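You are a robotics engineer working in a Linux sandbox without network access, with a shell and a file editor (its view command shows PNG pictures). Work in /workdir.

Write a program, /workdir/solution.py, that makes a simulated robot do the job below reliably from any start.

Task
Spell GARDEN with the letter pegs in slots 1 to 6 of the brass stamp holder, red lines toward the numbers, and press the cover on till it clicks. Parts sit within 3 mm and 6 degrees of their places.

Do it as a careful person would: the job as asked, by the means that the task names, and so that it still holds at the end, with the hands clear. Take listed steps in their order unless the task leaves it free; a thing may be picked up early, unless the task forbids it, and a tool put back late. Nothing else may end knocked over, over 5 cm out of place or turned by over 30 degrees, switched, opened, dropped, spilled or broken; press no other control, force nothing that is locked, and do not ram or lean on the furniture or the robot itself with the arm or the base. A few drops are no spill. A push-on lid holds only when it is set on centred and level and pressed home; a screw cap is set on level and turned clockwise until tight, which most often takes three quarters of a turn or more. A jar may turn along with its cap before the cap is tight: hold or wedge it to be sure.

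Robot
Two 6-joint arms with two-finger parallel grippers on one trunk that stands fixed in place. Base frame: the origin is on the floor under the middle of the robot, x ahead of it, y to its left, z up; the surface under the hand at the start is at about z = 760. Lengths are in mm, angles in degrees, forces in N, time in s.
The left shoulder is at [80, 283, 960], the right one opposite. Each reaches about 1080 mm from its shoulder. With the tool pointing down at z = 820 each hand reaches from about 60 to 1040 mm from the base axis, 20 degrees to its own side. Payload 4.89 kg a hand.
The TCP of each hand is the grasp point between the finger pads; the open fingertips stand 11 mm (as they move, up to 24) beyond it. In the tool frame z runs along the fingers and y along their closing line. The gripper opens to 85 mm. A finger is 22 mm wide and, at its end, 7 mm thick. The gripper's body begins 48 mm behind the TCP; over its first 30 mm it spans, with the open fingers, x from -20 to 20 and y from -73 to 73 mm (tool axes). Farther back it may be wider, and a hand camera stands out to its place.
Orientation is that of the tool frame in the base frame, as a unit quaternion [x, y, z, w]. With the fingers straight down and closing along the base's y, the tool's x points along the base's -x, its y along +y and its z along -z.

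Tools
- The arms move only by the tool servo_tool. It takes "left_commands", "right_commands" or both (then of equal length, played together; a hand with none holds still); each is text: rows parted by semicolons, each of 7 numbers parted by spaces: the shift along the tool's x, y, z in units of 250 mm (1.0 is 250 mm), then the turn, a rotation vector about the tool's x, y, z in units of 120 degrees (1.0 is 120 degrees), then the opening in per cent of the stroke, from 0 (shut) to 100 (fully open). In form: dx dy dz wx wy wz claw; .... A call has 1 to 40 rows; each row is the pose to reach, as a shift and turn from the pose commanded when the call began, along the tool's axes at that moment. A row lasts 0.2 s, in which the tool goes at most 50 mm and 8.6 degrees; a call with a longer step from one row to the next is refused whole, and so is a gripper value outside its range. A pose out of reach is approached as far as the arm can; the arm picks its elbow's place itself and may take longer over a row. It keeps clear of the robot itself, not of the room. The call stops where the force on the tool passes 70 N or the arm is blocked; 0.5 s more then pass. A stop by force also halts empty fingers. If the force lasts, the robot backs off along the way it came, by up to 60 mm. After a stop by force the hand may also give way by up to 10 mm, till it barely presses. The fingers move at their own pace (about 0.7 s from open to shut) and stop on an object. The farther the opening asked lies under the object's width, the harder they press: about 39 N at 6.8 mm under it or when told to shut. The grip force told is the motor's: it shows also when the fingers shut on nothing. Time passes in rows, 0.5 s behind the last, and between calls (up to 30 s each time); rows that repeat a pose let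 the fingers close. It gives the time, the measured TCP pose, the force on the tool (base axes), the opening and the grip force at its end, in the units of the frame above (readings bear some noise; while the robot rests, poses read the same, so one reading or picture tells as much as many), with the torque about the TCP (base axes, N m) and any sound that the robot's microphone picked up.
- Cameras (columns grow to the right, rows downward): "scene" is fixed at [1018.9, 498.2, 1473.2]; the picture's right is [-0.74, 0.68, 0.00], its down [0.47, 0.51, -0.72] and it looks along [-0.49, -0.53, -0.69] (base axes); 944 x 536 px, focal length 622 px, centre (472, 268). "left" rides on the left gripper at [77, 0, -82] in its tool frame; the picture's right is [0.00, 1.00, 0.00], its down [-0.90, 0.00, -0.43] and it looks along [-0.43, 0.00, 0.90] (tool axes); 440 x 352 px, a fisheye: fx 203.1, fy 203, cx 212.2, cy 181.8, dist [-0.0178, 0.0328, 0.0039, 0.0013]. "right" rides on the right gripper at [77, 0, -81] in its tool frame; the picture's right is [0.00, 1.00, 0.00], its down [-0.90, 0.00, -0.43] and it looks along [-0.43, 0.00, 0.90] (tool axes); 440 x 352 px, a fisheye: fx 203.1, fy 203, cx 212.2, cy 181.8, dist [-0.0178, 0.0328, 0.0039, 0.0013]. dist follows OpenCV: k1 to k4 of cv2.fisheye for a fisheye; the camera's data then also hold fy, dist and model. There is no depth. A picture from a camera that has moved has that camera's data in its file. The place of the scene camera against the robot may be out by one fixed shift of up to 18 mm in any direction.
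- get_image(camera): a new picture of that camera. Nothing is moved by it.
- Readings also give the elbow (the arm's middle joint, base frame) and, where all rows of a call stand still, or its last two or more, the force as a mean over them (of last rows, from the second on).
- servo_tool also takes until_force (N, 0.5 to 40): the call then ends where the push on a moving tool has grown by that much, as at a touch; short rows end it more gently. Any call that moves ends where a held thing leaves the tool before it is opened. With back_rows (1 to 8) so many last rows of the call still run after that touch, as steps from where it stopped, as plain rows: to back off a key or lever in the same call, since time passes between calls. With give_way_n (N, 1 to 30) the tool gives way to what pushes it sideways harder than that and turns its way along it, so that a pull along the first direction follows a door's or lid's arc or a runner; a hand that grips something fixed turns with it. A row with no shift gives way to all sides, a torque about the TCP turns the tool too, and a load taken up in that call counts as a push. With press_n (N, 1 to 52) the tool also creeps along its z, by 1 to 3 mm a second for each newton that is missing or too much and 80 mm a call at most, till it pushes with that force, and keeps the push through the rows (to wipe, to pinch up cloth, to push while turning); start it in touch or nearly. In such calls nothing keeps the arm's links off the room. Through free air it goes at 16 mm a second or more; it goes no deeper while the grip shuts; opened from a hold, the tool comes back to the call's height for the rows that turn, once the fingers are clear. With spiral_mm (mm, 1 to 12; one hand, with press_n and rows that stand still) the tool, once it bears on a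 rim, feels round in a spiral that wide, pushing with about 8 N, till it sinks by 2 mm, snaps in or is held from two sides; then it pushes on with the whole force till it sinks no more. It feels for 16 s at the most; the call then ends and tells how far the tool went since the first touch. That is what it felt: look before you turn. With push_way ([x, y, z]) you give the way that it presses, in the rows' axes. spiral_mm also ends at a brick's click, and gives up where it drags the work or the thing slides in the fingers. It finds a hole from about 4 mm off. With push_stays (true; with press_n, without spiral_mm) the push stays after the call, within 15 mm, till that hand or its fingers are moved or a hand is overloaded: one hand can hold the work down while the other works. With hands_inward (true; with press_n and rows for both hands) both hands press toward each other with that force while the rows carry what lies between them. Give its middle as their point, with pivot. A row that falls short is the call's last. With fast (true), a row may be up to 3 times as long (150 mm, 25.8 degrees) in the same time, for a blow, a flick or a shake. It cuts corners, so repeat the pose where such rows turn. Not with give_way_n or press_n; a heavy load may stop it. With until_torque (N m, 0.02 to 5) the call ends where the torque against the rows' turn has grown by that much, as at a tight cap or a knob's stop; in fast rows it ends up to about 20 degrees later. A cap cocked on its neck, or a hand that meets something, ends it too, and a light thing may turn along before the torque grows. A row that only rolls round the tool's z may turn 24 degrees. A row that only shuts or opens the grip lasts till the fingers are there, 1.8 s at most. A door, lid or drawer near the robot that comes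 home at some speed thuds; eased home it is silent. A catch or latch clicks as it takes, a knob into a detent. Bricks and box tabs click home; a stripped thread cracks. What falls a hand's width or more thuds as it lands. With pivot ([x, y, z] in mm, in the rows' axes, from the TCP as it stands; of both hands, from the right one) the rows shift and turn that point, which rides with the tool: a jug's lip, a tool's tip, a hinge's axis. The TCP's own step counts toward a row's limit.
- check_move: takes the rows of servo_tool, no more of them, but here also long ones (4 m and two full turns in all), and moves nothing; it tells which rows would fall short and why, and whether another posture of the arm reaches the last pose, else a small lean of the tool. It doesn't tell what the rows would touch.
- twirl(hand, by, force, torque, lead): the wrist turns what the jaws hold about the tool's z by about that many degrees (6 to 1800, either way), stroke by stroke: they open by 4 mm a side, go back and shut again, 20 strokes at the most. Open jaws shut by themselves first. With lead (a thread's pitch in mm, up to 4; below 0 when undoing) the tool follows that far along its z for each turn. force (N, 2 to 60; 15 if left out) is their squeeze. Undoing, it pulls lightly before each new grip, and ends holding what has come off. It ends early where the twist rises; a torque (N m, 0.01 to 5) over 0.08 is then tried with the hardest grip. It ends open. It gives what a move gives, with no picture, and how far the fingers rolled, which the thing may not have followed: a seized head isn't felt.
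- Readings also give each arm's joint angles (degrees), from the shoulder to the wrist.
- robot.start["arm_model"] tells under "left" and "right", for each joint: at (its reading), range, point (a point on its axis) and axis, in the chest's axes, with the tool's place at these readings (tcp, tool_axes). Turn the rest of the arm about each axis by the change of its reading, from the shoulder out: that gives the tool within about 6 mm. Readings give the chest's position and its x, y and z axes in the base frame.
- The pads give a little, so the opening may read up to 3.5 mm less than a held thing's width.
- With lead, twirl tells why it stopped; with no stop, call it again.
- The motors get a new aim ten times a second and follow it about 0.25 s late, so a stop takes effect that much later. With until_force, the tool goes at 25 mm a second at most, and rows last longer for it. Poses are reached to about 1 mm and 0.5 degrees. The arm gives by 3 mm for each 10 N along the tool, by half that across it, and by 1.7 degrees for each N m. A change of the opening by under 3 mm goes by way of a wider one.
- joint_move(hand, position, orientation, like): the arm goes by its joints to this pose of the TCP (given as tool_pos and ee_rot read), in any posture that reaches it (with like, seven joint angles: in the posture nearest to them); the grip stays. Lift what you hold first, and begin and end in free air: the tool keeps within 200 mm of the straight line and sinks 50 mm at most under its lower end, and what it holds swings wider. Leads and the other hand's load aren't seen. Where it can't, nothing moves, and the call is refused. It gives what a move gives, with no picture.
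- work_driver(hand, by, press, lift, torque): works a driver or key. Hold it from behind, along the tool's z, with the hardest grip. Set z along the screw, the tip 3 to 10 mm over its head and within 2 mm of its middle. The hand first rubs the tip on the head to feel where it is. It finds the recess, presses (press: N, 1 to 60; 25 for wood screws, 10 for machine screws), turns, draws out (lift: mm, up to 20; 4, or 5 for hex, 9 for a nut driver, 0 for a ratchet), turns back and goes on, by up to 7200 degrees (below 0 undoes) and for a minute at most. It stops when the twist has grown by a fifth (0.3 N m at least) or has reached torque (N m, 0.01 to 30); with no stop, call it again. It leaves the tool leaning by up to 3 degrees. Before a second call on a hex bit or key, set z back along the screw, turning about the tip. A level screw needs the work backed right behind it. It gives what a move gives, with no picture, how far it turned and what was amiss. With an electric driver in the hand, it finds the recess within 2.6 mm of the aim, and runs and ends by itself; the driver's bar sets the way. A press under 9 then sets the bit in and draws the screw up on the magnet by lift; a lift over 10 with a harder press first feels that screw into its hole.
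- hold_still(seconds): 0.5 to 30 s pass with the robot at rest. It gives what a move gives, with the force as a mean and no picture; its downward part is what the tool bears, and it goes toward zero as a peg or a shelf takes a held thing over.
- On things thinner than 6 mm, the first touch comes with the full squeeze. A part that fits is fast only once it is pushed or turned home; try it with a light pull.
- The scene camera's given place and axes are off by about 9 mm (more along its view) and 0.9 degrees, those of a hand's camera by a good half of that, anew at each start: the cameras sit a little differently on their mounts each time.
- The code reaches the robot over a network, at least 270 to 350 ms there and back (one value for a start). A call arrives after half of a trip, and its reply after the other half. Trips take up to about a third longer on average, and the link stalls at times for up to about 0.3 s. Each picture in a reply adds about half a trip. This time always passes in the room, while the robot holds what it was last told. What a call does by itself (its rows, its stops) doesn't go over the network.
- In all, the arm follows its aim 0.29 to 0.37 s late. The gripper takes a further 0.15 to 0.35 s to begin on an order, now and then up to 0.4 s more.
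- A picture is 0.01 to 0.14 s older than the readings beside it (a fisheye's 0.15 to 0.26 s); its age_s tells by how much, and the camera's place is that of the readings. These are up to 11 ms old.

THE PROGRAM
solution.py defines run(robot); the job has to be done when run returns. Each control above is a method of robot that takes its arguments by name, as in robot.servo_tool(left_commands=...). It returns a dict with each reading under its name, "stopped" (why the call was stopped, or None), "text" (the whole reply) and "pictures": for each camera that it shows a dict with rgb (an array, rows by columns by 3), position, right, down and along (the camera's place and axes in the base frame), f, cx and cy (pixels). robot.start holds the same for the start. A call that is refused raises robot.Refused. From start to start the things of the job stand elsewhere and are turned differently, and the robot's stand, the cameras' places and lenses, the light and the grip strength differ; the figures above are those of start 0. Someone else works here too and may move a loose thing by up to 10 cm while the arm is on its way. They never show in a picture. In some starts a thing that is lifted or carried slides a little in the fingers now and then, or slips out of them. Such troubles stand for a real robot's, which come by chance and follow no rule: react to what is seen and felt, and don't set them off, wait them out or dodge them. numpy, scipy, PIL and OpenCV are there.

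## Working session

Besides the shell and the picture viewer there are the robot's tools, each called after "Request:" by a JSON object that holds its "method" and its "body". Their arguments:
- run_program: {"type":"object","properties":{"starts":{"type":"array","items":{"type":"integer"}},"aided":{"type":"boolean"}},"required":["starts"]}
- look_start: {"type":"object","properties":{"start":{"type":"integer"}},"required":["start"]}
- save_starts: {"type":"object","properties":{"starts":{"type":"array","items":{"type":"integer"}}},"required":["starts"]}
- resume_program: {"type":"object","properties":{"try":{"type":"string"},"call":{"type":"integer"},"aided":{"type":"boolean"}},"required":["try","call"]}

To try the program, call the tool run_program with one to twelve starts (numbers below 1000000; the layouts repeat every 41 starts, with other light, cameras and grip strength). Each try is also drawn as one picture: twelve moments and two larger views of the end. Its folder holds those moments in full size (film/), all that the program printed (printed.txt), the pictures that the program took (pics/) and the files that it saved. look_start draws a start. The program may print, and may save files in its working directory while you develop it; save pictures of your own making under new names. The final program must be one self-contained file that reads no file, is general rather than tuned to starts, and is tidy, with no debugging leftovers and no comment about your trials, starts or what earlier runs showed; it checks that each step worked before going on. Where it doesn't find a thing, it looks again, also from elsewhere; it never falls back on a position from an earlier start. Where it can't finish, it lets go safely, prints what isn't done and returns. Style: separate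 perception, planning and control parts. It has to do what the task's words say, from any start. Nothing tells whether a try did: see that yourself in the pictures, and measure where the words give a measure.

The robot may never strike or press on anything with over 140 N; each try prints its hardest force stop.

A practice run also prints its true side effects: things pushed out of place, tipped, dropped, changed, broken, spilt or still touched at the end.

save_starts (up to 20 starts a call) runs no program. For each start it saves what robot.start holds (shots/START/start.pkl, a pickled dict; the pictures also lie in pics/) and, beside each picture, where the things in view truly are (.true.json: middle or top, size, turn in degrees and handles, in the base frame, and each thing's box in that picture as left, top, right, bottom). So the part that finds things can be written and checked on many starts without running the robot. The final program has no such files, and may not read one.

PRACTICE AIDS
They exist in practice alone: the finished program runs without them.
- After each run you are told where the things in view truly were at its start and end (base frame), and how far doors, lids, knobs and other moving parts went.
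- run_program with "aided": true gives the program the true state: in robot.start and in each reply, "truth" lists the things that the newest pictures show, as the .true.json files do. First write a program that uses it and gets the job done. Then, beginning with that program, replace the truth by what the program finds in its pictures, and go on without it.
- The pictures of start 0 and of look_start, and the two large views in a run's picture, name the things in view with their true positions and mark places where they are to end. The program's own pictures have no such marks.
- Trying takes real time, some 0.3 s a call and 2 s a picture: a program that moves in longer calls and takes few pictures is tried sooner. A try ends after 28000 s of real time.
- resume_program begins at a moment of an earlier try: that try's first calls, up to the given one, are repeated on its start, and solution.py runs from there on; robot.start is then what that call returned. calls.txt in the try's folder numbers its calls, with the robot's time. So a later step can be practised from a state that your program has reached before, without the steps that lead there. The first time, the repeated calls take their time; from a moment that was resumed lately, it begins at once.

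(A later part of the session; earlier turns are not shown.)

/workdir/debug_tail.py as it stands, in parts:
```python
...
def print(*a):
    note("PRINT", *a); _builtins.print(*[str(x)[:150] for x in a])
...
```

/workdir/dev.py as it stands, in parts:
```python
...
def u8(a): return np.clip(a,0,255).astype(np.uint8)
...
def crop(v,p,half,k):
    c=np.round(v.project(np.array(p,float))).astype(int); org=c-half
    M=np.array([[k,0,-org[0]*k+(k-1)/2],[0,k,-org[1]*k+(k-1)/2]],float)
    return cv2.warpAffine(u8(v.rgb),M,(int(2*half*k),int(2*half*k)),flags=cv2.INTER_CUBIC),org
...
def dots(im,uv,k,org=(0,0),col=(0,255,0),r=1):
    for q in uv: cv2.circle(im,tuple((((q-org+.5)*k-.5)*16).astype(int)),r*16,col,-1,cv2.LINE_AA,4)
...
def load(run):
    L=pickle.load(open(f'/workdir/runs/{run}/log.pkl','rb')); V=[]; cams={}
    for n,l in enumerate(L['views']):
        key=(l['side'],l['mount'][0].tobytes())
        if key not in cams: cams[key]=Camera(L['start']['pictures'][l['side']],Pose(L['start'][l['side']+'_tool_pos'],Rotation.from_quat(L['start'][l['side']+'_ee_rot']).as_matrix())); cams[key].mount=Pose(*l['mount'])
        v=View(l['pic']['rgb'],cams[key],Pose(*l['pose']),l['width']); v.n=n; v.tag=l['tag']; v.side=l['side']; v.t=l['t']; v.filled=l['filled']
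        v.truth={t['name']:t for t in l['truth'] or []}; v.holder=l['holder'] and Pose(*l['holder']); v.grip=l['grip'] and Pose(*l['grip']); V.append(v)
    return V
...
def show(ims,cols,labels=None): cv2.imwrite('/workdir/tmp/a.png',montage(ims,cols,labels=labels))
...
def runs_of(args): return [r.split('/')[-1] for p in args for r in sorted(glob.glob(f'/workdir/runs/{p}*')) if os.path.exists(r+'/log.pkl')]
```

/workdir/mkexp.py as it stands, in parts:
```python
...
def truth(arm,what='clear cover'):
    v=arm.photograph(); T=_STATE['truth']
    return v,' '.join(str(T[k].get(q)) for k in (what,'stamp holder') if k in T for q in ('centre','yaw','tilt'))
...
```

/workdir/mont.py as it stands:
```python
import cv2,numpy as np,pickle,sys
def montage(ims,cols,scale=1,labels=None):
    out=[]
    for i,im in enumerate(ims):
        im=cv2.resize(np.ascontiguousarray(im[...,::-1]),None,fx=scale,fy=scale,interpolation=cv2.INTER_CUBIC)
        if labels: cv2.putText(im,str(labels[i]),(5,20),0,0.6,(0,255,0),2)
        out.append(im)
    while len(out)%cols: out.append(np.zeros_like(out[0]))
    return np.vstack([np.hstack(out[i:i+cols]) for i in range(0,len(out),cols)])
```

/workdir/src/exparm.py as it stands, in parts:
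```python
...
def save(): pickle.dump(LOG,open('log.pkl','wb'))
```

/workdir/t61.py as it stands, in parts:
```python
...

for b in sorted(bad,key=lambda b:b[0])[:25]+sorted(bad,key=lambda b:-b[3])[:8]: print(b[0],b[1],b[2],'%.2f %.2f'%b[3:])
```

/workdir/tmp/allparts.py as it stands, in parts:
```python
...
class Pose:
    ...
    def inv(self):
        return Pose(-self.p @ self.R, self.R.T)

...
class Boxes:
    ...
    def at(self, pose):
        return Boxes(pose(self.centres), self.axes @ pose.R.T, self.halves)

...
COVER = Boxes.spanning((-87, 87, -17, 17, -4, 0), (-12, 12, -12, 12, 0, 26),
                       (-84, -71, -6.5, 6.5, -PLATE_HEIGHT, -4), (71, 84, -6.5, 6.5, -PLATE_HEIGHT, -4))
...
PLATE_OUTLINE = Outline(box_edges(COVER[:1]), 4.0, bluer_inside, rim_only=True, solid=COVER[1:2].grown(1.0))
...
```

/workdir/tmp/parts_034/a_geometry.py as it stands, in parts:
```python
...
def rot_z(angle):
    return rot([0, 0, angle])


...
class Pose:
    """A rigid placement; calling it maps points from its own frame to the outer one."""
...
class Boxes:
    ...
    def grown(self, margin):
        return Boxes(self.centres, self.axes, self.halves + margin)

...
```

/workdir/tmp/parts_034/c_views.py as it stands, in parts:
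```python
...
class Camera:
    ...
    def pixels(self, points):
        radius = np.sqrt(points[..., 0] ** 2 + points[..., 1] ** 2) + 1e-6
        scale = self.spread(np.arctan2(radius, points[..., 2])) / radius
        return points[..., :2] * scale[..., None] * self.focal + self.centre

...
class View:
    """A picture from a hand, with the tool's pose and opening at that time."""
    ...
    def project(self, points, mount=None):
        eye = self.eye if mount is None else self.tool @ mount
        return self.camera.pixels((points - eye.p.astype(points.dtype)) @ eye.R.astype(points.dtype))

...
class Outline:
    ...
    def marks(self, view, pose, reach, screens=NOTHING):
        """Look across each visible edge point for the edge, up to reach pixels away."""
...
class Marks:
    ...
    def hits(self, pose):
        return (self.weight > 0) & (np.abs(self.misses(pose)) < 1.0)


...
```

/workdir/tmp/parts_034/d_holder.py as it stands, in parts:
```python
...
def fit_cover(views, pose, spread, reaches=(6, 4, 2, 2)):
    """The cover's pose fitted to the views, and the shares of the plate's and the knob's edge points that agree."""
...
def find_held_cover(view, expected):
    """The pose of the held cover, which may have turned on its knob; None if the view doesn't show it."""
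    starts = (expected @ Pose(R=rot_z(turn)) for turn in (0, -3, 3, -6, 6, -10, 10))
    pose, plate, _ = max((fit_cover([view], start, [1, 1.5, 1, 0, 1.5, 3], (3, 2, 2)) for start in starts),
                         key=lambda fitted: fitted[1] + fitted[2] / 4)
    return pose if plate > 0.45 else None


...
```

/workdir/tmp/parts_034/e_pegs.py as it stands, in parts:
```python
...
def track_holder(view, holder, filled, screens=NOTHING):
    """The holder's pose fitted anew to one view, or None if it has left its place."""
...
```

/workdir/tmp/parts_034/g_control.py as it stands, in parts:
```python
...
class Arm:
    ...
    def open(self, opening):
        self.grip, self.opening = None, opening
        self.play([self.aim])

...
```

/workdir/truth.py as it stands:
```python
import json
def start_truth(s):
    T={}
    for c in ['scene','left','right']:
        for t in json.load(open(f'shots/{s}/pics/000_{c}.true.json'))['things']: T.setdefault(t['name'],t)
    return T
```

```bash
cd /workdir && ls runs/036_start1026/pics | tail -12; ls runs/036_start1026; python - <<'E'
from PIL import Image
import glob
fs=sorted(glob.glob('runs/036_start1026/pics/*_right.png'))[-3:]
print(fs)
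ims=[Image.open(f).resize((880,704),Image.BICUBIC) for f in fs[-2:]]
W=Image.new('RGB',(1760,704))
for i,m in enumerate(ims): W.paste(m,(880*i,0))
W.save('tmp/a.png')
E
cat dev.py
```

```text
181_right.json
181_right.png
183_right.json
183_right.png
185_right.json
185_right.png
189_right.json
189_right.png
193_right.json
193_right.png
195_right.json
195_right.png
calls.txt
film
film.png
pics
printed.txt
solution.py
['runs/036_start1026/pics/189_right.png', 'runs/036_start1026/pics/193_right.png', 'runs/036_start1026/pics/195_right.png']
"""offline helpers: load the parts, load logs"""
import sys,pickle,glob,json,time,os
from mont import montage
from truth import start_truth
SRC=''.join(open(f).read() for f in sorted(glob.glob('/workdir/parts/[a-y]_*.py')))
open('/workdir/tmp/allparts.py','w').write(SRC)
sys.path.insert(0,'/workdir/tmp')
from allparts import *
np.set_printoptions(precision=2,suppress=True,linewidth=170)
def u8(a): return np.clip(a,0,255).astype(np.uint8)
def load_old(run):
    L=pickle.load(open(f'runs/{run}/log.pkl','rb')); cams={}; V=[]
    for l in L:
        if l['side']=='scene': continue
        if l['side'] not in cams: cams[l['side']]=Camera(l['pic'],Pose(*l['pose']))
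        v=View(l['pic']['rgb'],cams[l['side']],Pose(*l['pose']),min(85,l.get('width',85))); v.tag=l['tag']; v.side=l['side']; v.truth=l.get('truth'); V.append(v)
    return V,cams
E12=[(i,j) for i in range(8) for j in range(i) if bin(i^j).count('1')==1]
def crop(v,p,half,k):
    c=np.round(v.project(np.array(p,float))).astype(int); org=c-half
    M=np.array([[k,0,-org[0]*k+(k-1)/2],[0,k,-org[1]*k+(k-1)/2]],float)
    return cv2.warpAffine(u8(v.rgb),M,(int(2*half*k),int(2*half*k)),flags=cv2.INTER_CUBIC),org
def whole(v,k=1): return cv2.resize(u8(v.rgb),None,fx=k,fy=k,interpolation=cv2.INTER_CUBIC)
def dots(im,uv,k,org=(0,0),col=(0,255,0),r=1):
    for q in uv: cv2.circle(im,tuple((((q-org+.5)*k-.5)*16).astype(int)),r*16,col,-1,cv2.LINE_AA,4)
def draw(im,v,B,k,org=(0,0),col=(0,255,0)):
    for c in B.corners:
        for i,j in E12:
            uv=v.project(c[i]+np.linspace(0,1,8)[:,None]*(c[j]-c[i]))
            cv2.polylines(im,[(((uv-org+.5)*k-.5)*16).astype(np.int32)],False,col,1,cv2.LINE_AA,4)
def load_cal(run):
    V,cams=load_old(run); s=int(run.split('start')[1]); M=pickle.load(open('tmp/mounts2.pkl','rb'))
    for side in cams:
        if (s,side) in M: cams[side].mount=Pose(*M[s,side])
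    return V,cams
def flat(v,pose,w,h,res):
    u=(np.arange(int(w*res))+.5)/res-w/2; t=-((np.arange(int(h*res))+.5)/res-h/2)
    P=pose.p+u[None,:,None]*pose.R[:,0]+t[:,None,None]*pose.R[:,1]
    m=v.project(P).astype(np.float32)
    return cv2.remap(v.rgb,m[...,0],m[...,1],cv2.INTER_CUBIC)
def top_pose(t): return Pose(t['centre'],rot_z(t['yaw'])).at_height(t['foot_top_z'][1])
def load(run):
    L=pickle.load(open(f'/workdir/runs/{run}/log.pkl','rb')); V=[]; cams={}
    for n,l in enumerate(L['views']):
        key=(l['side'],l['mount'][0].tobytes())
        if key not in cams: cams[key]=Camera(L['start']['pictures'][l['side']],Pose(L['start'][l['side']+'_tool_pos'],Rotation.from_quat(L['start'][l['side']+'_ee_rot']).as_matrix())); cams[key].mount=Pose(*l['mount'])
        v=View(l['pic']['rgb'],cams[key],Pose(*l['pose']),l['width']); v.n=n; v.tag=l['tag']; v.side=l['side']; v.t=l['t']; v.filled=l['filled']
        v.truth={t['name']:t for t in l['truth'] or []}; v.holder=l['holder'] and Pose(*l['holder']); v.grip=l['grip'] and Pose(*l['grip']); V.append(v)
    return V
def held_letter(v):
    p=(v.tool@v.grip.inv())(PEG_MIDDLE); c=[(norm(p-t['centre']),k[7].upper(),t) for k,t in v.truth.items() if 'peg' in k]
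    return min(c,key=lambda c:c[0]) if c else (99,None,None)
def true_holder(V,v):
    """holder pose from the truth of the nearest view that has it (rounded to 1 mm and 1 degree)"""
    t=min((w for w in V if 'stamp holder' in w.truth),key=lambda w:abs(w.n-v.n-0.1*0)).truth['stamp holder']
    return Pose([t['centre'][0],t['centre'][1],t['foot_top_z'][0]+20],rot_z(t['yaw']))@Pose([0,3,0])
def show(ims,cols,labels=None): cv2.imwrite('/workdir/tmp/a.png',montage(ims,cols,labels=labels))
def load_best(run):
    V=load(run); M=pickle.load(open('/workdir/tmp/best_mounts.pkl','rb'))
    for v in V:
        if (run,v.side) in M: v.camera.mount=Pose(*M[run,v.side])
    return V
def runs_of(args): return [r.split('/')[-1] for p in args for r in sorted(glob.glob(f'/workdir/runs/{p}*')) if os.path.exists(r+'/log.pkl')]
```

View /workdir/tmp/a.png

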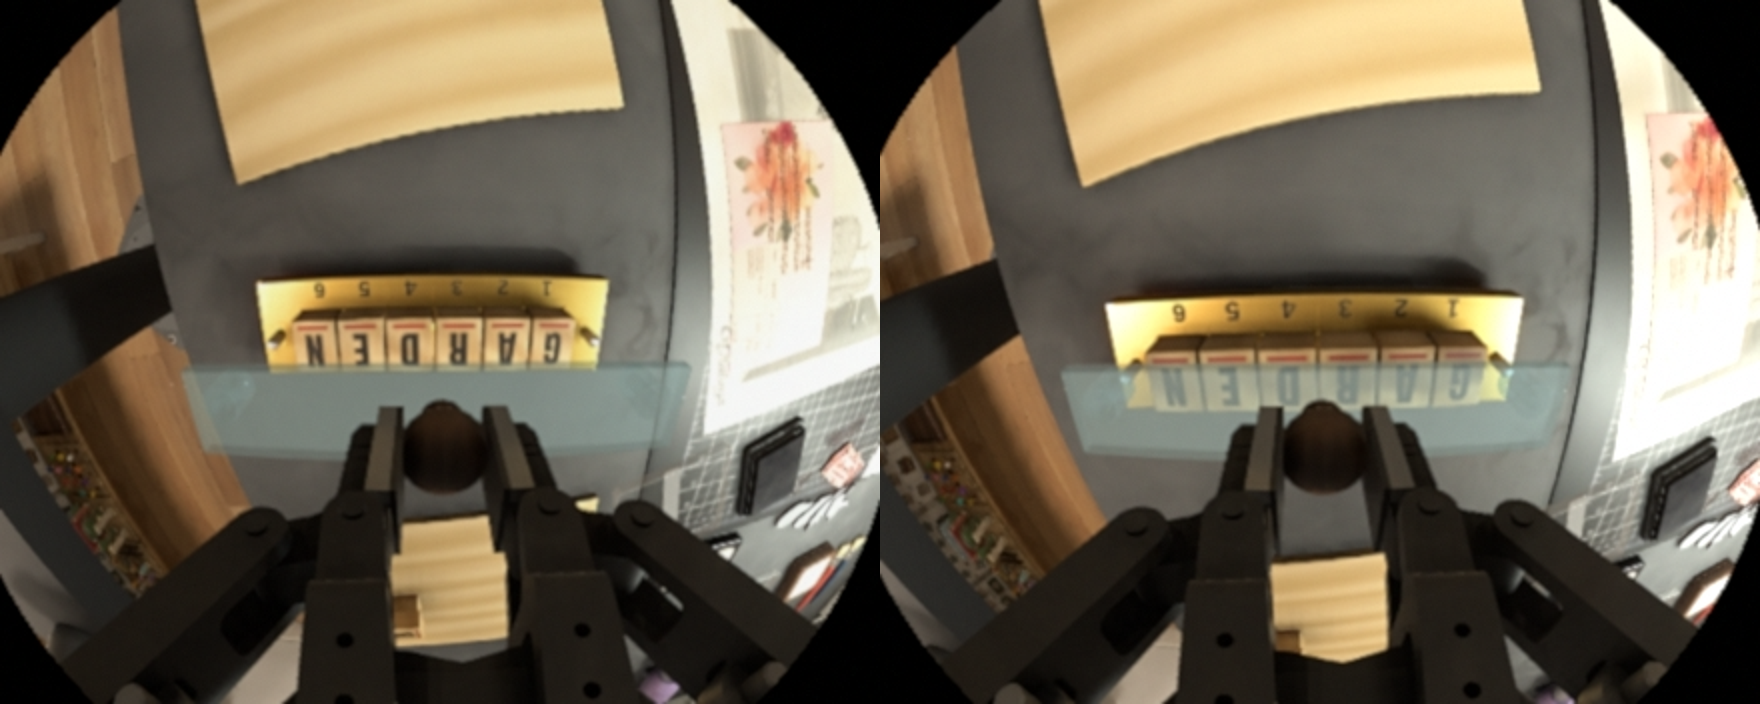

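```bash
cd /workdir && cat runs/036_start1026/pics/195_right.json; cat parts/c_views.py | sed -n 1,260p
```

```text
{"position": [635.4, 80.9, 936.1], "right": [0.9915, -0.1306, -0.0009], "down": [-0.1178, -0.8965, 0.4271], "along": [-0.0567, -0.4233, -0.9042], "f": 203.1, "cx": 212.2, "cy": 181.8, "fy": 203.0, "dist": [-0.0178, 0.0328, 0.0039, 0.0013], "model": "fisheye", "age_s": 0.196}

# ======================================================================================
# Perception: pictures and the fitting of shapes to them
# ======================================================================================

class Camera:
    """A hand's fisheye camera; mount is its pose in the tool frame."""

    FIELD = 60.0

    def __init__(self, picture, tool):
        axes = np.array([picture["right"], picture["down"], picture["along"]]).T
        self.given_mount = tool.inv() @ Pose(picture["position"], Rotation.from_matrix(axes).as_matrix())
        self.mount = self.given_mount
        self.focal = np.array([picture["f"], picture["fy"]], np.float32)
        self.centre = np.array([picture["cx"], picture["cy"]], np.float32)
        self.dist = np.array(picture["dist"], np.float32)
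        rows, columns = picture["rgb"].shape[:2]
        self.rays = self.directions(grid(range(rows), range(columns))[:, ::-1]).reshape(rows, columns, 3)
        self.field = np.pad(np.float32(self.rays[3:-3, 3:-3, 2] > np.cos(np.radians(self.FIELD))), 3)

    def spread(self, angle):
        k, square = self.dist, angle * angle
        return angle * (1 + square * (k[0] + square * (k[1] + square * (k[2] + square * k[3]))))

    def pixels(self, points):
        radius = np.sqrt(points[..., 0] ** 2 + points[..., 1] ** 2) + 1e-6
        scale = self.spread(np.arctan2(radius, points[..., 2])) / radius
        return points[..., :2] * scale[..., None] * self.focal + self.centre

    def directions(self, pixels):
        flat = (pixels - self.centre) / self.focal
        angles = np.linspace(0, np.pi / 2, 400)
        angle = np.interp(norm(flat), self.spread(angles), angles)[..., None]
        return np.concatenate([unit(flat) * np.sin(angle), np.cos(angle)], -1)


def sample(image, pixels):
    """The image's values at these (column, row) places; zero outside it."""
    places = pixels.reshape(-1, 2).astype(np.float32)
    padded = np.resize(places, (len(places) // 512 + 1, 512, 2))
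    values = cv2.remap(image, padded, None, cv2.INTER_LINEAR).reshape((-1,) + image.shape[2:])
    return values[:len(places)].reshape(pixels.shape[:-1] + image.shape[2:])


def blurred(image, sigma):
    return cv2.GaussianBlur(image, (0, 0), sigma)


def ramp(value, low, high):
    """0 at low, 1 at high, level beyond them."""
    return np.clip((value - low) / (high - low), 0, 1)


def tint(rgb, weights):
    """A mix of the colour channels, as a share of the brightness."""
    return rgb @ np.float32(weights) / (rgb.max(-1) + 30)


REDNESS, WARMTH, YELLOWNESS, BLUENESS = (1, -2, 1), (1, 0, -1), (0, 1, -1), (-1, 0.6, 0.4)


class View:
    """A picture from a hand, with the tool's pose and opening at that time."""

    def __init__(self, rgb, camera, tool, opening):
        self.camera, self.tool, self.gripper = camera, tool, hand(round(opening))[:7].grown(0.5)
        self.rgb = self.balanced(rgb.astype(np.float32))

    @staticmethod
    def balanced(rgb):
        """Take out the colour cast: the table and the gripper are grey."""
        greyish = (np.ptp(rgb, axis=2) < 0.25 * rgb.max(2)) & (rgb.max(2) > 30) & (rgb.max(2) < 170)
        if greyish.sum() < 500:
            return rgb
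        cast = np.median(rgb[greyish] / rgb[greyish].mean(1, keepdims=True), axis=0)
        return np.minimum(rgb * (cast.max() / cast), 255)

    @property
    def eye(self):
        return self.tool @ self.camera.mount

    def project(self, points, mount=None):
        eye = self.eye if mount is None else self.tool @ mount
        return self.camera.pixels((points - eye.p.astype(points.dtype)) @ eye.R.astype(points.dtype))

    def ray(self, pixel):
        return self.eye.R @ self.camera.directions(np.asarray(pixel, float))

    def meet(self, pixel, z):
        """Where the pixel's ray comes to this height."""
        ray = self.ray(pixel)
        return self.eye.p + ray * (z - self.eye.p[2]) / min(ray[2], -0.05)

    @cached_property
    def open_field(self):
        """1 where the picture shows the room, 0 where it shows the hand or the lens's rim."""
        mount, rays = self.camera.mount, self.camera.rays[::2, ::2]
        hidden = self.gripper.hide(mount.p, mount(300 * rays.reshape(-1, 3))).reshape(rays.shape[:2])
        return cv2.resize(np.float32(~hidden), self.rgb.shape[1::-1]) * self.camera.field

    @cached_property
    def cues(self):
        """Per pixel: how wooden, how red, how green-bright, and whether the room shows."""
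        redness = tint(blurred(self.rgb, 0.7), REDNESS)
        around = (cv2.medianBlur(np.uint8(np.clip(128 + 250 * redness, 0, 255)), 15) - np.float32(128)) / 250
        red = ramp(redness - np.clip(around, -0.15, 0.1), 0.02, 0.25)
        wooden = ramp(tint(self.rgb, WARMTH), 0.04, 0.14) * ramp(redness, 0.3, 0.15)
        wooden = np.maximum(wooden, 0.7 * ramp(self.rgb[..., 0], 240, 252))
        return np.dstack([wooden, red, blurred(self.rgb[..., 1], 0.8), self.open_field])

    @cached_property
    def slopes(self):
        """Per pixel: the gradients of brightness and of warmth, along columns and rows."""
        rgb = blurred(self.rgb, 1.0)
        layers = [np.log(rgb[..., 1] + 25), 2 * tint(rgb, WARMTH)]
        return np.dstack([slope for layer in layers for slope in np.gradient(layer)[::-1]])

    def grain(self, point):
        """The size of a pixel at this point."""
        return norm(point - self.eye.p) / self.camera.focal[0]

    def shows(self, points, screens=NOTHING):
        hidden = (self.gripper.at(self.tool) + screens).hide(self.eye.p, points)
        return (sample(self.camera.field, self.project(points)) > 0.9) & ~hidden

    def level_patch(self, z):
        """A square of points at this height over which the view looks; rows run along x."""
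        ticks = np.arange(-240, 240, 2.5)
        return grid(ticks, ticks, [0]).reshape(len(ticks), -1, 3) + self.meet((self.camera.centre[0], 130), z)

    def colours_at(self, points):
        pixels = self.project(points)
        return sample(blurred(self.rgb, 0.8), pixels), sample(self.open_field, pixels) > 0.9


def best_views(views, point, count):
    """The views that show a point closest."""
    near = point + grid((-12, 12), (-12, 12), [0])
    return sorted((view for view in views if view.shows(near).all()), key=lambda view: view.grain(point))[:count]


class Outline:
    """Points on a thing's edges, and the rule by which an edge shows in a picture.

    Each point has a tangent and the normals of the two faces that meet there. contrast
    rates the step between the colours just inside and just outside the edge.
    """

    def __init__(self, edges, spacing, contrast, rim_only=False, solid=NOTHING):
        rows = []
        for a, b, one, two in np.array(edges, float):
            count = max(1, round(norm(b - a) / spacing))
            rows += [(a + (b - a) * (i + 1) / (count + 1), unit(b - a), one, two) for i in range(count)]
        self.points, self.tangents, self.one, self.two = np.array(rows).transpose(1, 0, 2)
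        self.contrast, self.rim_only, self.solid = contrast, rim_only, solid.grown(-0.3)

    def marks(self, view, pose, reach, screens=NOTHING):
        """Look across each visible edge point for the edge, up to reach pixels away."""
        eye = pose.inv()(view.eye.p)
        one, two = (np.sum((eye - self.points) * normal, 1) > 0 for normal in (self.one, self.two))
        seen = (one ^ two if self.rim_only else one | two) & ~self.solid.hide(eye, self.points)
        seen &= view.shows(pose(self.points), screens + view.gripper.grown(2.0).at(view.tool))
        points, tangents = self.points[seen], self.tangents[seen]
        outward = np.where(one[:, None], self.two, self.one)[seen]
        pixels = view.project(pose(points))
        along = view.project(pose(points + tangents)) - pixels
        across = unit(along[:, ::-1] * [1, -1])
        across *= np.sign(np.sum(across * (view.project(pose(points + outward)) - pixels), 1))[:, None]
        steps = np.arange(-reach - 1.75, reach + 1.76, 0.25)
        places = pixels[:, None] + steps[:, None] * across[:, None]
        colours = np.mean([sample(view.rgb, places + k * along[:, None]) for k in (-1.5, 0, 1.5)], 0)
        rating, steps = self.contrast(colours[:, :-6], colours[:, 6:]), steps[3:-3]
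        best = (rating * (1 - 0.5 * (steps / (reach + 1)) ** 2)).argmax(1)
        peak = rating[np.arange(len(best)), best]
        weight = np.clip(rating - 0.7 * peak[:, None], 0, None) * (np.abs(steps - steps[best, None]) < 1.3)
        offset = weight @ steps / (weight.sum(1) + 1e-6)
        found = (peak > 4) & (np.abs(steps[best]) <= reach)
        return Marks(view, points, pixels + offset[:, None] * across, across, found * ramp(peak, 0, 20))


@dataclass
class Marks:
    """Edge points of a shape and the pixels at which a view shows them."""
    view: View
    points: np.ndarray
    pixels: np.ndarray
    across: np.ndarray
    weight: np.ndarray

    def misses(self, pose, mount=None):
        return np.sum((self.view.project(pose(self.points), mount) - self.pixels) * self.across, 1)

    def __call__(self, pose, mount=None):
        return self.misses(pose, mount) * self.weight / 0.5

    def hits(self, pose):
        return (self.weight > 0) & (np.abs(self.misses(pose)) < 1.0)


def box_edges(solid):
    """The edges of upright boxes, each as (start, end, normal, normal)."""
    edges = []
    for centre, half in zip(solid.centres, solid.halves):
        for k, (s, t) in itertools.product(range(3), grid((-1, 1), (-1, 1))):
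            along, one, two = np.roll(np.eye(3), k, 0) * [[1], [s], [t]]
            middle = centre + (one + two) * half
            edges.append((middle - along * half, middle + along * half, one, two))
    return edges


def settle(residuals, spread, step):
    """Improve a step so that it zeroes the residuals, outliers aside; spread is its likely size."""
    free = np.diag(spread)[np.flatnonzero(spread)]
    x, here = np.linalg.lstsq(free.T, step, rcond=None)[0], residuals(step)
    if not here.any():
        return step
    J = np.transpose([(residuals(step + 0.02 * way) - here) / 0.02 for way in free])
    change = np.zeros(len(free))
    for _ in range(12):
        left = here + J @ change
        weight = 1 / (1 + (left / max(1.0, 2 * np.median(np.abs(left[here != 0])))) ** 2)
        change = -np.linalg.solve(J.T * weight @ J + np.eye(len(free)), J.T * weight @ here + x)
    return step + change @ free


def fit(pose, spread, reaches, measure):
    """Move a pose to agree with the terms that measure(pose, reach) gives, in ever narrower bands.

    spread is the likely error of the pose: three shifts and three turns, in its own axes.
    """
    def moved(step):
        return pose @ Pose().nudged(step)

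    step = np.zeros(6)
    for reach in reaches:
        terms = measure(moved(step), reach)
        step = settle(lambda s: np.concatenate([term(moved(s)) for term in terms]), spread, step)
    return moved(step)


def agreement(outline, views, pose, screens=NOTHING):
    """The share of the visible edge points that lie on edges in the pictures."""
    hits = np.concatenate([outline.marks(view, pose, 2.0, screens).hits(pose) for view in views])
    return hits.sum() / max(len(hits), 20)


def best_match(points, *cues):
    """The level pose that suits all cues best, up to a half turn, and how well.

    A cue is a layer over the points and a pattern, a function of the thing's own x and y.
    """
    ticks = np.arange(-100, 100.1, points[1, 0, 0] - points[0, 0, 0])
    x, y = np.meshgrid(ticks, ticks, indexing="ij")
    scores = []
    for yaw in np.radians(np.arange(0, 180, 3)):
        u, v = x * np.cos(yaw) + y * np.sin(yaw), y * np.cos(yaw) - x * np.sin(yaw)
        scores.append(np.prod([cv2.filter2D(np.float32(layer), -1, np.float32(pattern(u, v))).clip(0)
                               for layer, pattern in cues], 0))
```

```bash
cd /workdir && grep -n "def track_holder" -A32 parts/e_pegs.py; cat runs/037_start1026/notes.txt | tail -40; cat debug_tail.py
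```

```text
317:def track_holder(view, holder, filled, screens=NOTHING):
318-    """The holder's pose fitted anew to one view, or None if it has left its place."""
319-    outline = holder_outline(filled)
320-
321-    def fitted(start, reaches):
322-        return fit_outline(outline, [view], start, [1.5, 1.5, 0, 0, 0, 0.3], reaches, screens)
323-
324-    def misses(pose):
325-        hits = outline.marks(view, pose, 2.0, screens).hits(pose)
326-        return (np.sum(~hits) + 8) / (len(hits) + 8)
327-
328-    pose = min((fitted(holder, reaches) for reaches in ((2, 2, 2), (5, 3, 2, 2))), key=misses)
329-    by_whole_slots = min(misses(fitted(pose @ Pose([SLOT_PITCH * count, 0, 0]), (2, 2))) for count in (-2, -1, 1, 2))
330-    suits = agreement(outline, [view], pose, screens) > 0.65 and misses(pose) < by_whole_slots + 0.05
331-    return pose if suits and right_along_its_length(view, pose, filled, screens) else None
332-
333-
334-def find_holder(view, table, filled):
335-    """The holder's pose, if this view shows it."""
336-    body, score = spot_holder(view, table, filled)
337-    outline, rated = holder_outline(filled), []
338-    body = fit_outline(HOLDER_BODY, [view], body, [6, 6, 2 if filled else 8, 0, 0, 3], (10, 6, 3, 2))
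339-    for pose in both_ways(body):
340-        pose = fit_outline(outline, [view], pose, [1, 1, 1, 0, 0, 1], (2, 2))
341-        share, letters = agreement(outline, [view], pose), letters_seated([view], pose, filled)
342-        rated.append((share + sum(letters.values()) / len(WORD), share, pose))
343-    _, share, pose = max(rated, key=lambda entry: entry[0])
344-    found = score > 0.25 and share > 0.6 and right_along_its_length(view, pose, filled)
345-    return pose.at_height(table + HOLDER_HEIGHT) if found else None
 338.8     . right 1 {} [625.4  46.7 849.6] err [-0.85 -1.04  0.09] F [0.2, -0.8, -0.1] M [0.0, -0.03, -0.03] w 84.7 0.1 []
 338.8   view49 right persist/proofread/look [625.4  46.7 849.6]
 338.8   < track_holder <[626.09   5.01 779.81] yaw 173.2 z[0. 0. 1.]> cpu 0.1
 338.8   < letters_seated {0: np.float64(0.9853393437027496), 1: np.float64(0.9884650544836493), 2: np.float64(0.9927781330990035), 3: np.float64(0.99171128107871), 4: np.float64(0.9928748691026776), 5: np.float64(0.9896801694072787)} cpu 0.0
 338.8  > set_cover []
 338.8   > examine_cover []
 344.2    view50 right set_cover/examine_cover/look [ 616.1 -343.7  870.1]
 348.4    view51 right set_cover/examine_cover/look [ 584.7 -369.4  889.2]
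 352.5    view52 right set_cover/examine_cover/look [ 617.7 -295.6  853.7]
 357.7    view53 right set_cover/examine_cover/look [ 584.  -336.4  869.5]
 357.7    < find_cover <[ 597.21 -353.31  787.61] yaw 155.6 z[ 0.05 -0.02  1.  ]> cpu 7.4
 357.7   > pick_cover [Pickup(right w24 open 36 cost 1.9 <[ 0.    0.   31.13] yaw -90.0 z[ 0.  0. -1.]>)]
 374.9    view54 right persist/set_cover/pick_cover [ 600.2 -354.5  844.1]
 374.9    > take [right <[ 598.52 -354.14  818.91] yaw 65.4 z[-0.05  0.02 -1.  ]>]
 378.5       . right 10 {'until_force': 4} [ 598.8 -354.2  819.2] err [ 0.28 -0.06  0.29] F [0.3, -0.6, 1.0] M [0.02, 0.0, 0.02] w 40.0 0.1 []
 380.3       . right 1 {} [ 599.  -354.   818.7] err [ 0.34  0.17 -0.36] F [-0.2, -0.2, -0.1] M [-0.01, -0.05, -0.01] w 23.7 35.7 []
 380.3   < pick_cover right cpu 0.1
 380.3   > press_on [right <[ 0.  0. 24.] yaw 0.0 z[0. 0. 1.]>]
 380.3    > fit_in [right <[ 0.  0. 24.] yaw 0.0 z[0. 0. 1.]> 15.00 5.00]
 384.7         TRUE clear cover [626.0, 7.0, 860.0] yaw 173.0 tilt 1 [835.0, 886.0]
 384.7     view55 right fit_in/sight/measure_load [626.3   6.4 889.7]
 384.7     < find_held_cover <[626.21   5.5  858.65] yaw 174.2 z[-0.01 -0.    1.  ]> cpu 0.2
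 384.7     < track_holder <[626.16   5.56 779.81] yaw 173.2 z[0. 0. 1.]> cpu 0.1
 388.5         TRUE clear cover [626.0, 6.0, 825.0] yaw 172.0 tilt 2 [799.0, 851.0]
 388.5       . right 10 {'until_force': 4} [626.4   6.1 854.4] err [-0.09 -0.38 -0.46] F [-0.3, 0.9, 0.5] M [-0.01, -0.02, -0.01] w 23.7 35.3 []
 388.5     view56 right fit_in/sight/measure_load [626.4   6.1 854.4]
 388.5     < find_held_cover <[625.86   4.83 823.23] yaw 171.3 z[0.01 0.   1.  ]> cpu 0.2
 388.5     < track_holder <[626.19   5.1  779.81] yaw 173.1 z[0. 0. 1.]> cpu 0.0
 390.8         TRUE clear cover [626.0, 6.0, 823.0] yaw 174.0 tilt 1 [798.0, 849.0]
 390.8       . right 2 {'until_force': 4} [626.2   6.  852.9] err [-0.27 -0.23 -0.09] F [0.1, 0.0, -1.1] M [-0.03, -0.04, 0.0] w 23.7 35.6 []
 394.3         TRUE clear cover [626.0, 5.0, 805.0] yaw 174.0 tilt 1 [780.0, 830.0]
 394.3       . right 11 {'until_force': 8} [625.8   5.4 834.3] err [-0.67 -0.83  3.31] F [-0.2, 0.0, 0.8] M [0.09, 0.01, -0.11] w 23.7 35.4 ['heard: snap', 'stopped in row 11 (right hand): the force on the tool changed by as much as was asked; the commanded pose now ']
 396.2        TRUE clear cover [626.0, 5.0, 805.0] yaw 174.0 tilt 0 [780.0, 830.0]
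 396.2      . right 6 {'until_force': 12} [625.8   5.2 834.5] err [-0.67 -1.03  8.51] F [0.2, -0.5, 0.8] M [0.15, 0.0, -0.03] w 23.7 36.1 ['stopped in row 5 (right hand): the force on the tool changed by as much as was asked; the commanded pose now l']
 397.8      . right 1 {} [626.3   6.1 834.4] err [-0.17 -0.13 -0.1 ] F [1.0, -0.5, -0.2] M [-0.03, -0.01, -0.01] w 40.6 0.1 []
 399.3  > restore [S]
 399.3  > restore [T]
 399.3  > restore [B]
 403.9  PRINT GARDEN is set and the cover has clicked on.
 403.9  END real 300 cpu 42


# ---------------------------------------------------------------- development logging
import pickle as _pickle, time as _time, builtins as _builtins, traceback as _tb, functools as _ft, re as _re
np.set_printoptions(precision=2, suppress=True, linewidth=200)
_LOG = dict(views=[], calls=[], start=None); _STATE = dict(t=0.0, truth={}, depth=0, job=None)
def note(*a):
    with open("notes.txt", "a") as f: _builtins.print("%6.1f" % _STATE["t"], " " * _STATE["depth"], *a, file=f)
def print(*a):
    note("PRINT", *a); _builtins.print(*[str(x)[:150] for x in a])
def _fmt(x):
    if isinstance(x, Pose): return "<%s yaw %.1f z%s>" % (x.p, x.yaw, x.R[:, 2])
    if isinstance(x, Peg): return "Peg(%s mid %s yaw %.1f z%s like %.2f ev %.2f)" % (x.letter, x.middle, x.pose.yaw, x.pose.R[:, 2], x.likeness, x.evidence)
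    if isinstance(x, Arm): return x.side
    if isinstance(x, View): return "view%s" % getattr(x, "n", "")
    if isinstance(x, Pickup): return "Pickup(%s w%.0f open %.0f cost %.1f %s)" % (x.side, x.grip.width, x.opening, x.cost, _fmt(x.grip.tool))
    if isinstance(x, (list, tuple)): return "[" + ("\n            " if x and isinstance(x[0], Peg) else " ").join(_fmt(y) for y in x) + "]"
    if isinstance(x, (float, np.floating)): return "%.2f" % x
    if isinstance(x, (int, str, bool, dict, type(None), np.ndarray, np.bool_)): return str(x)
    return "_"
def _trace(owner, name, args=True, brief=False):
    f = owner[name] if isinstance(owner, dict) else getattr(owner, name)
    @_ft.wraps(f)
    def g(*a, **k):
        if not brief: note(">", name, _fmt([x for x in a if _fmt(x) != "_"]) if args else "")
        _STATE["depth"] += 1; t = _time.process_time()
        try: r = f(*a, **k)
        finally: _STATE["depth"] -= 1
        if brief or r is not None: note("<", name, _fmt(r), "cpu %.1f" % (_time.process_time() - t))
        return r
    if isinstance(owner, dict): owner[name] = g
    else: setattr(owner, name, g)
for _owner, _names in ((Job, "set_letter restore pick_peg insert check_seated proofread set_cover pick_cover press_on take put_down fit_in"),
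                       (Lookout, "find_holder calibrate survey search_around examine examine_cover candidate")):
    for _n in _names.split():
        if hasattr(_owner, _n): _trace(_owner, _n)
for _n in "calibrate find_pegs find_cover find_holder track_holder confirm_peg find_held_peg find_held_cover letters_seated".split():
    if _n in globals(): _trace(globals(), _n, brief=True)
_trace(Planner, "regrip", brief=True)
_photo = Arm.photograph
def _photograph(self):
    v = _photo(self); v.n = len(_LOG["views"]); job = _STATE["job"]; pic = _STATE["pic"]
    stack = [f.name for f in _tb.extract_stack() if f.name not in ("g", "_photograph")][-6:]
    _LOG["views"].append(dict(side=self.side, pic=pic, pose=(v.tool.p, v.tool.R), width=self.read("grip_width"), tag="/".join(stack), t=_STATE["t"],
                              mount=(self.camera.mount.p, self.camera.mount.R), truth=_STATE.get("seen"), filled=job.scene.filled,
                              holder=job.scene.holder and (job.scene.holder.p, job.scene.holder.R), grip=self.grip and (self.grip.tool.p, self.grip.tool.R)))
    note("view%d" % v.n, self.side, "/".join(stack[-3:]), v.tool.p)
    return v
Arm.photograph = _photograph
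_play = Arm.play
def _logged_play(self, poses, **o):
    try: return _play(self, poses, **o)
    finally:
        r = self.reading; extra = [l[:110] for l in r["text"].split("\n") if not _re.match("left|right|chest|time", l)]
        if o or extra or len(poses) == 1:
            note("  .", self.side, len(poses), o, self.pose.p, "err", self.pose.p - poses[-1].p, "F", self.read("contact_force"), "M", self.read("moment"), "w", self.read("grip_width"), self.read("finger_force"), extra)
Arm.play = _logged_play
class _Proxy:
    def __init__(self, robot): self.robot, self.start, self.Refused = robot, robot.start, robot.Refused
    def __getattr__(self, name):
        def call(**k):
            r = getattr(self.robot, name)(**k); _STATE["t"] = r.get("time") or _STATE["t"]
            _LOG["calls"].append((name, k, r))
            if name == "get_image": _STATE["pic"] = r["pictures"][k["camera"]]; _STATE["seen"] = r.get("truth")
            for t in r.get("truth") or []:
                t = {"yaw": 0, "tilt": 0, "foot_top_z": 0, "centre": [0, 0, 0], **t}
                old = _STATE["truth"].get(t["name"]); _STATE["truth"][t["name"]] = t
                if old and (norm(np.array(old["centre"]) - t["centre"]) > 1.5 or abs(wrap(old["yaw"] - t["yaw"])) > 1.5 or old["tilt"] != t["tilt"]):
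                    note("    TRUE", t["name"], t["centre"], "yaw", t["yaw"], "tilt", t["tilt"], t["foot_top_z"])
            return r
        return call
_init = Job.__init__
def _job_init(self, robot): _init(self, robot); _STATE["job"] = self
Job.__init__ = _job_init
_run = run
def run(robot):
    _LOG["start"] = dict(robot.start); t0 = _time.time()
    try: _run(_Proxy(robot))
    except BaseException: note(_tb.format_exc()); raise
    finally:
        note("END real %.0f cpu %.0f" % (_time.time() - t0, _time.process_time()))
        if type(robot).__name__ != "Replay": _pickle.dump(_LOG, open("log.pkl", "wb"))
```

```bash
cd /workdir && cat > tmp/c1.py <<'E'
from dev import *
from PIL import Image
V=load('037_start1026'); ref=V[55]
cam=ref.camera
def view_of(f,width=23.7):
    j=json.load(open(f.replace('.png','.json')))
    axes=np.array([j['right'],j['down'],j['along']]).T
    eye=Pose(j['position'],Rotation.from_matrix(axes).as_matrix())
    return View(np.array(Image.open(f).convert('RGB')),cam,eye@cam.given_mount.inv(),width)
ims=[]
for views,grip,holder in (([view_of('runs/036_start1026/pics/%d_right.png'%n) for n in (193,195)],ref.grip,ref.holder),(V[55:57],ref.grip,ref.holder)):
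  for v in views:
    exp=v.tool@grip.inv()
    print('tool',v.tool.p,'grip',grip.p)
    for turn in (0,-3,3,-6,6):
        pose,pl,kn=fit_cover([v],exp@Pose(R=rot_z(turn)),[1,1.5,1,0,1.5,3],(3,2,2))
        print('  ',turn,pose.p,'yaw %.1f'%pose.yaw,pose.R[:,2],'%.2f %.2f'%(pl,kn))
    pose=find_held_cover(v,exp); grip=pose.inv()@v.tool
    holder=track_holder(v,holder,tuple(range(6)),COVER.at(pose).grown(1.0)) or holder
    print(' ->',pose.p,'%.1f'%pose.yaw,'holder',holder.p,'%.1f'%holder.yaw,'grip',grip.p)
    im,org=crop(v,pose.p,140,3); im=im[270:570].copy(); org=org+[0,90]
    m=PLATE_OUTLINE.marks(v,pose,2.0); h=m.hits(pose)
    dots(im,v.project(pose(m.points)),3,org,(255,0,0)); dots(im,m.pixels[m.weight>0],3,org,(0,255,0))
    ims.append(cv2.resize(im,None,fx=1.0,fy=1.0))
show(ims,2)
E
PYTHONPATH=. python tmp/c1.py
```

```text
Traceback (most recent call last):
  File "/workdir/tmp/c1.py", line 1, in <module>
    from dev import *
  File "/workdir/dev.py", line 3, in <module>
    from mont import montage
  File "/workdir/mont.py", line 1, in <module>
    import cv2,numpy as np,pickle,sys
ModuleNotFoundError: No module named 'cv2'
```

View /workdir/tmp/a.png

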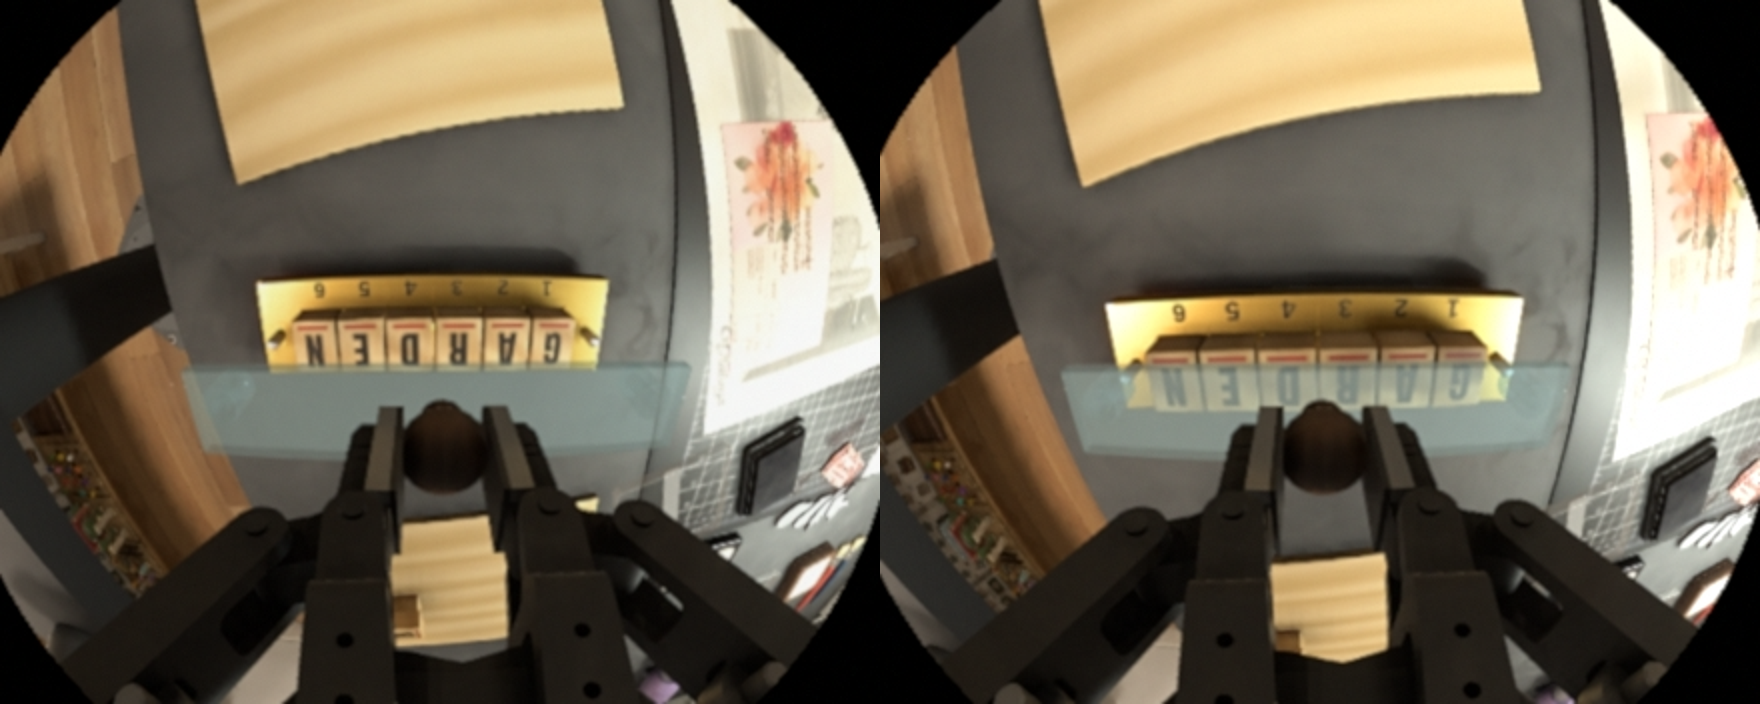

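```bash
cd /workdir && PYTHONPATH=.:$PYTHONPATH python tmp/c1.py
```

```text
tool [626.13   4.47 890.95] grip [-0.   -0.33 30.94]
   0 [625.77   3.9  859.11] yaw 173.6 [-0. -0.  1.] 0.70 0.75
   -3 [625.75   3.75 859.09] yaw 172.4 [-0. -0.  1.] 0.65 0.75
   3 [625.7    3.69 859.07] yaw 173.9 [-0. -0.  1.] 0.77 0.75
   -6 [625.81   3.69 859.05] yaw 172.2 [-0. -0.  1.] 0.72 0.75
   6 [625.9    3.59 859.27] yaw 174.0 [-0. -0.  1.] 0.75 0.33
 -> [625.7    3.69 859.07] 173.9 holder [625.59   3.98 779.81] 173.3 grip [-0.44 -0.96 31.88]
tool [625.73   3.91 854.91] grip [-0.44 -0.96 31.88]
   0 [625.25   2.89 822.75] yaw 171.6 [ 0. -0.  1.] 0.57 0.50
   -3 [625.38   2.81 822.76] yaw 171.5 [ 0.01 -0.    1.  ] 0.61 0.54
   3 [625.07   3.17 822.73] yaw 173.4 [ 0. -0.  1.] 0.49 0.67
   -6 [625.07   2.7  822.32] yaw 171.4 [ 0.01 -0.01  1.  ] 0.59 0.50
   6 [625.14   3.29 823.03] yaw 173.7 [-0. -0.  1.] 0.56 0.50
 -> [624.92   2.49 821.82] 170.9 holder [625.74   3.82 779.81] 173.2 grip [-0.11 -1.69 33.09]
tool [626.3   6.4 889.7] grip [-0.   -0.33 30.94]
   0 [626.17   5.61 858.68] yaw 174.2 [-0.01 -0.    1.  ] 0.70 0.67
   -3 [626.26   5.59 858.71] yaw 172.6 [-0.01 -0.    1.  ] 0.70 0.54
   3 [626.21   5.5  858.65] yaw 174.2 [-0.01 -0.    1.  ] 0.72 0.67
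   -6 [626.08   5.75 858.59] yaw 172.1 [-0.01 -0.    1.  ] 0.61 0.58
   6 [626.2    5.64 858.73] yaw 174.5 [-0.01 -0.    1.  ] 0.68 0.67
 -> [626.21   5.5  858.65] 174.2 holder [626.16   5.56 779.81] 173.2 grip [-0.22 -0.95 31.04]
tool [626.4   6.1 854.4] grip [-0.22 -0.95 31.04]
   0 [625.89   4.86 823.15] yaw 171.4 [0.01 0.01 1.  ] 0.69 0.58
   -3 [626.01   4.79 823.39] yaw 171.3 [0.01 0.   1.  ] 0.70 0.50
   3 [625.73   5.12 823.13] yaw 173.1 [0.01 0.01 1.  ] 0.46 0.42
   -6 [625.86   4.83 823.23] yaw 171.3 [0.01 0.   1.  ] 0.70 0.58
   6 [625.84   5.27 823.45] yaw 173.6 [0.   0.01 1.  ] 0.56 0.42
 -> [625.86   4.83 823.23] 171.3 holder [626.19   5.1  779.81] 173.1 grip [-0.14 -1.15 31.18]
```

View /workdir/tmp/a.png

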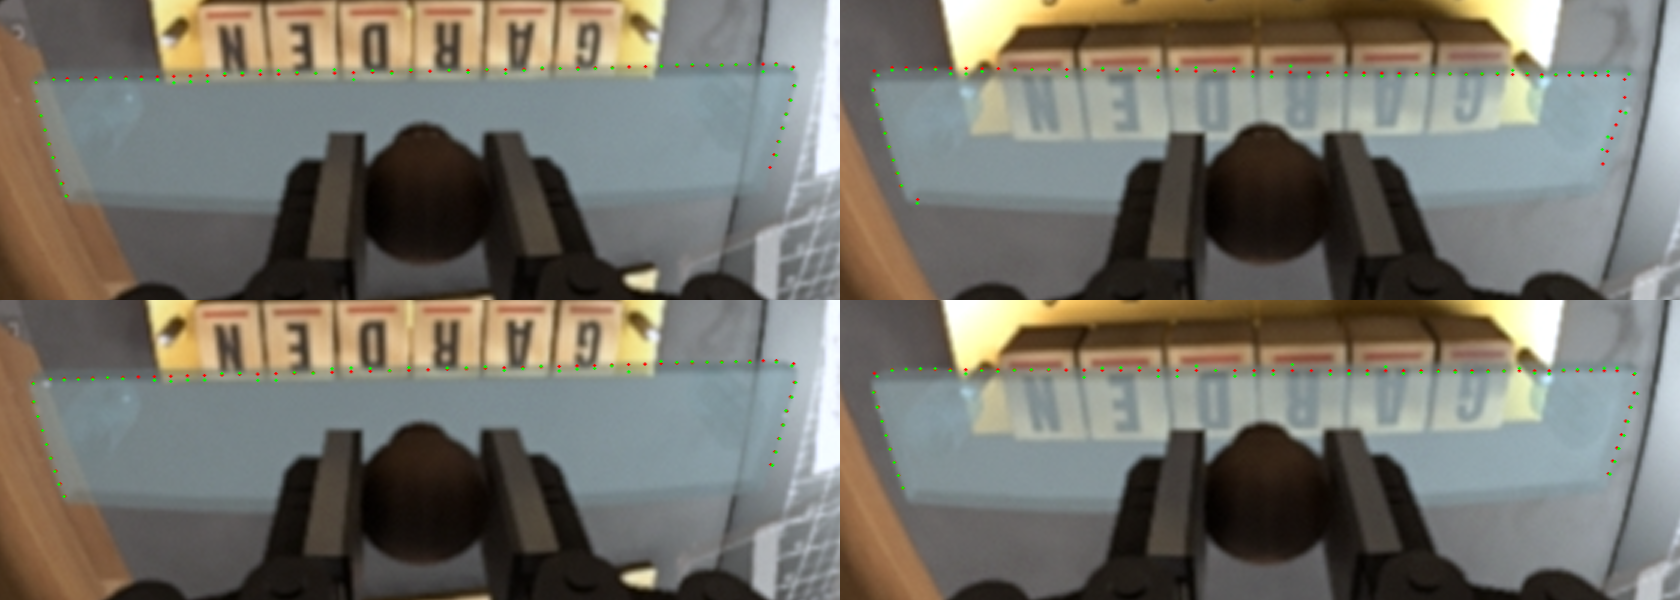

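```bash
cd /workdir && grep -l "until_force': 5}" runs/*/notes.txt | head; echo; grep -c "heard: snap" runs/0[23]*/notes.txt | awk -F: '{print $2}' | sort | uniq -c; grep -L "heard: snap" runs/0[23]*/notes.txt
cat > tmp/c2.py <<'E'
from dev import *
out=[]
for run in runs_of(['01','02','03']):
    try: V=load(run)
    except Exception as e: print(run,'fail',e); continue
    for v in V:
        if 'measure_load' in v.tag and 'press_on' in v.tag+'' or (v.grip and len(v.filled)==6 and 'clear cover' in v.truth and v.width>22 and v.width<25.5 and v.grip.p[2]>20):
            t=v.truth.get('clear cover')
            L=dict(run=run,n=v.n,rgb=u8(v.rgb),tool=(v.tool.p,v.tool.R),mount=(v.camera.mount.p,v.camera.mount.R),grip=(v.grip.p,v.grip.R),width=v.width if hasattr(v,'width') else 23.7,truth=t,holder=(v.holder.p,v.holder.R),
                   cam=dict(focal=v.camera.focal,centre=v.camera.centre,dist=v.camera.dist))
            out.append(L)
pickle.dump(out,open('tmp/heldcovers.pkl','wb')); print(len(out),len({o['run'] for o in out}))
E
sed -i "s/v.n=n; v.tag/v.n=n; v.width=l['width']; v.tag/" dev.py; time PYTHONPATH=.:$PYTHONPATH python tmp/c2.py
```

```text
runs/019_start42/notes.txt
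runs/023_start69/notes.txt
runs/023_start74/notes.txt

      7 0
     53 1
      3 2
runs/020_start46/notes.txt
runs/021_start29/notes.txt
runs/023_start66/notes.txt
runs/023_start69/notes.txt
runs/023_start74/notes.txt
runs/024_start74/notes.txt
runs/025_start74/notes.txt
024_start74 fail 'right'
027_start74 fail 'right'
028_start69 fail 'right'
029_start66 fail 'right'
231 75
real	5m3.854s
user	4m46.565s
sys	0m3.454s
```

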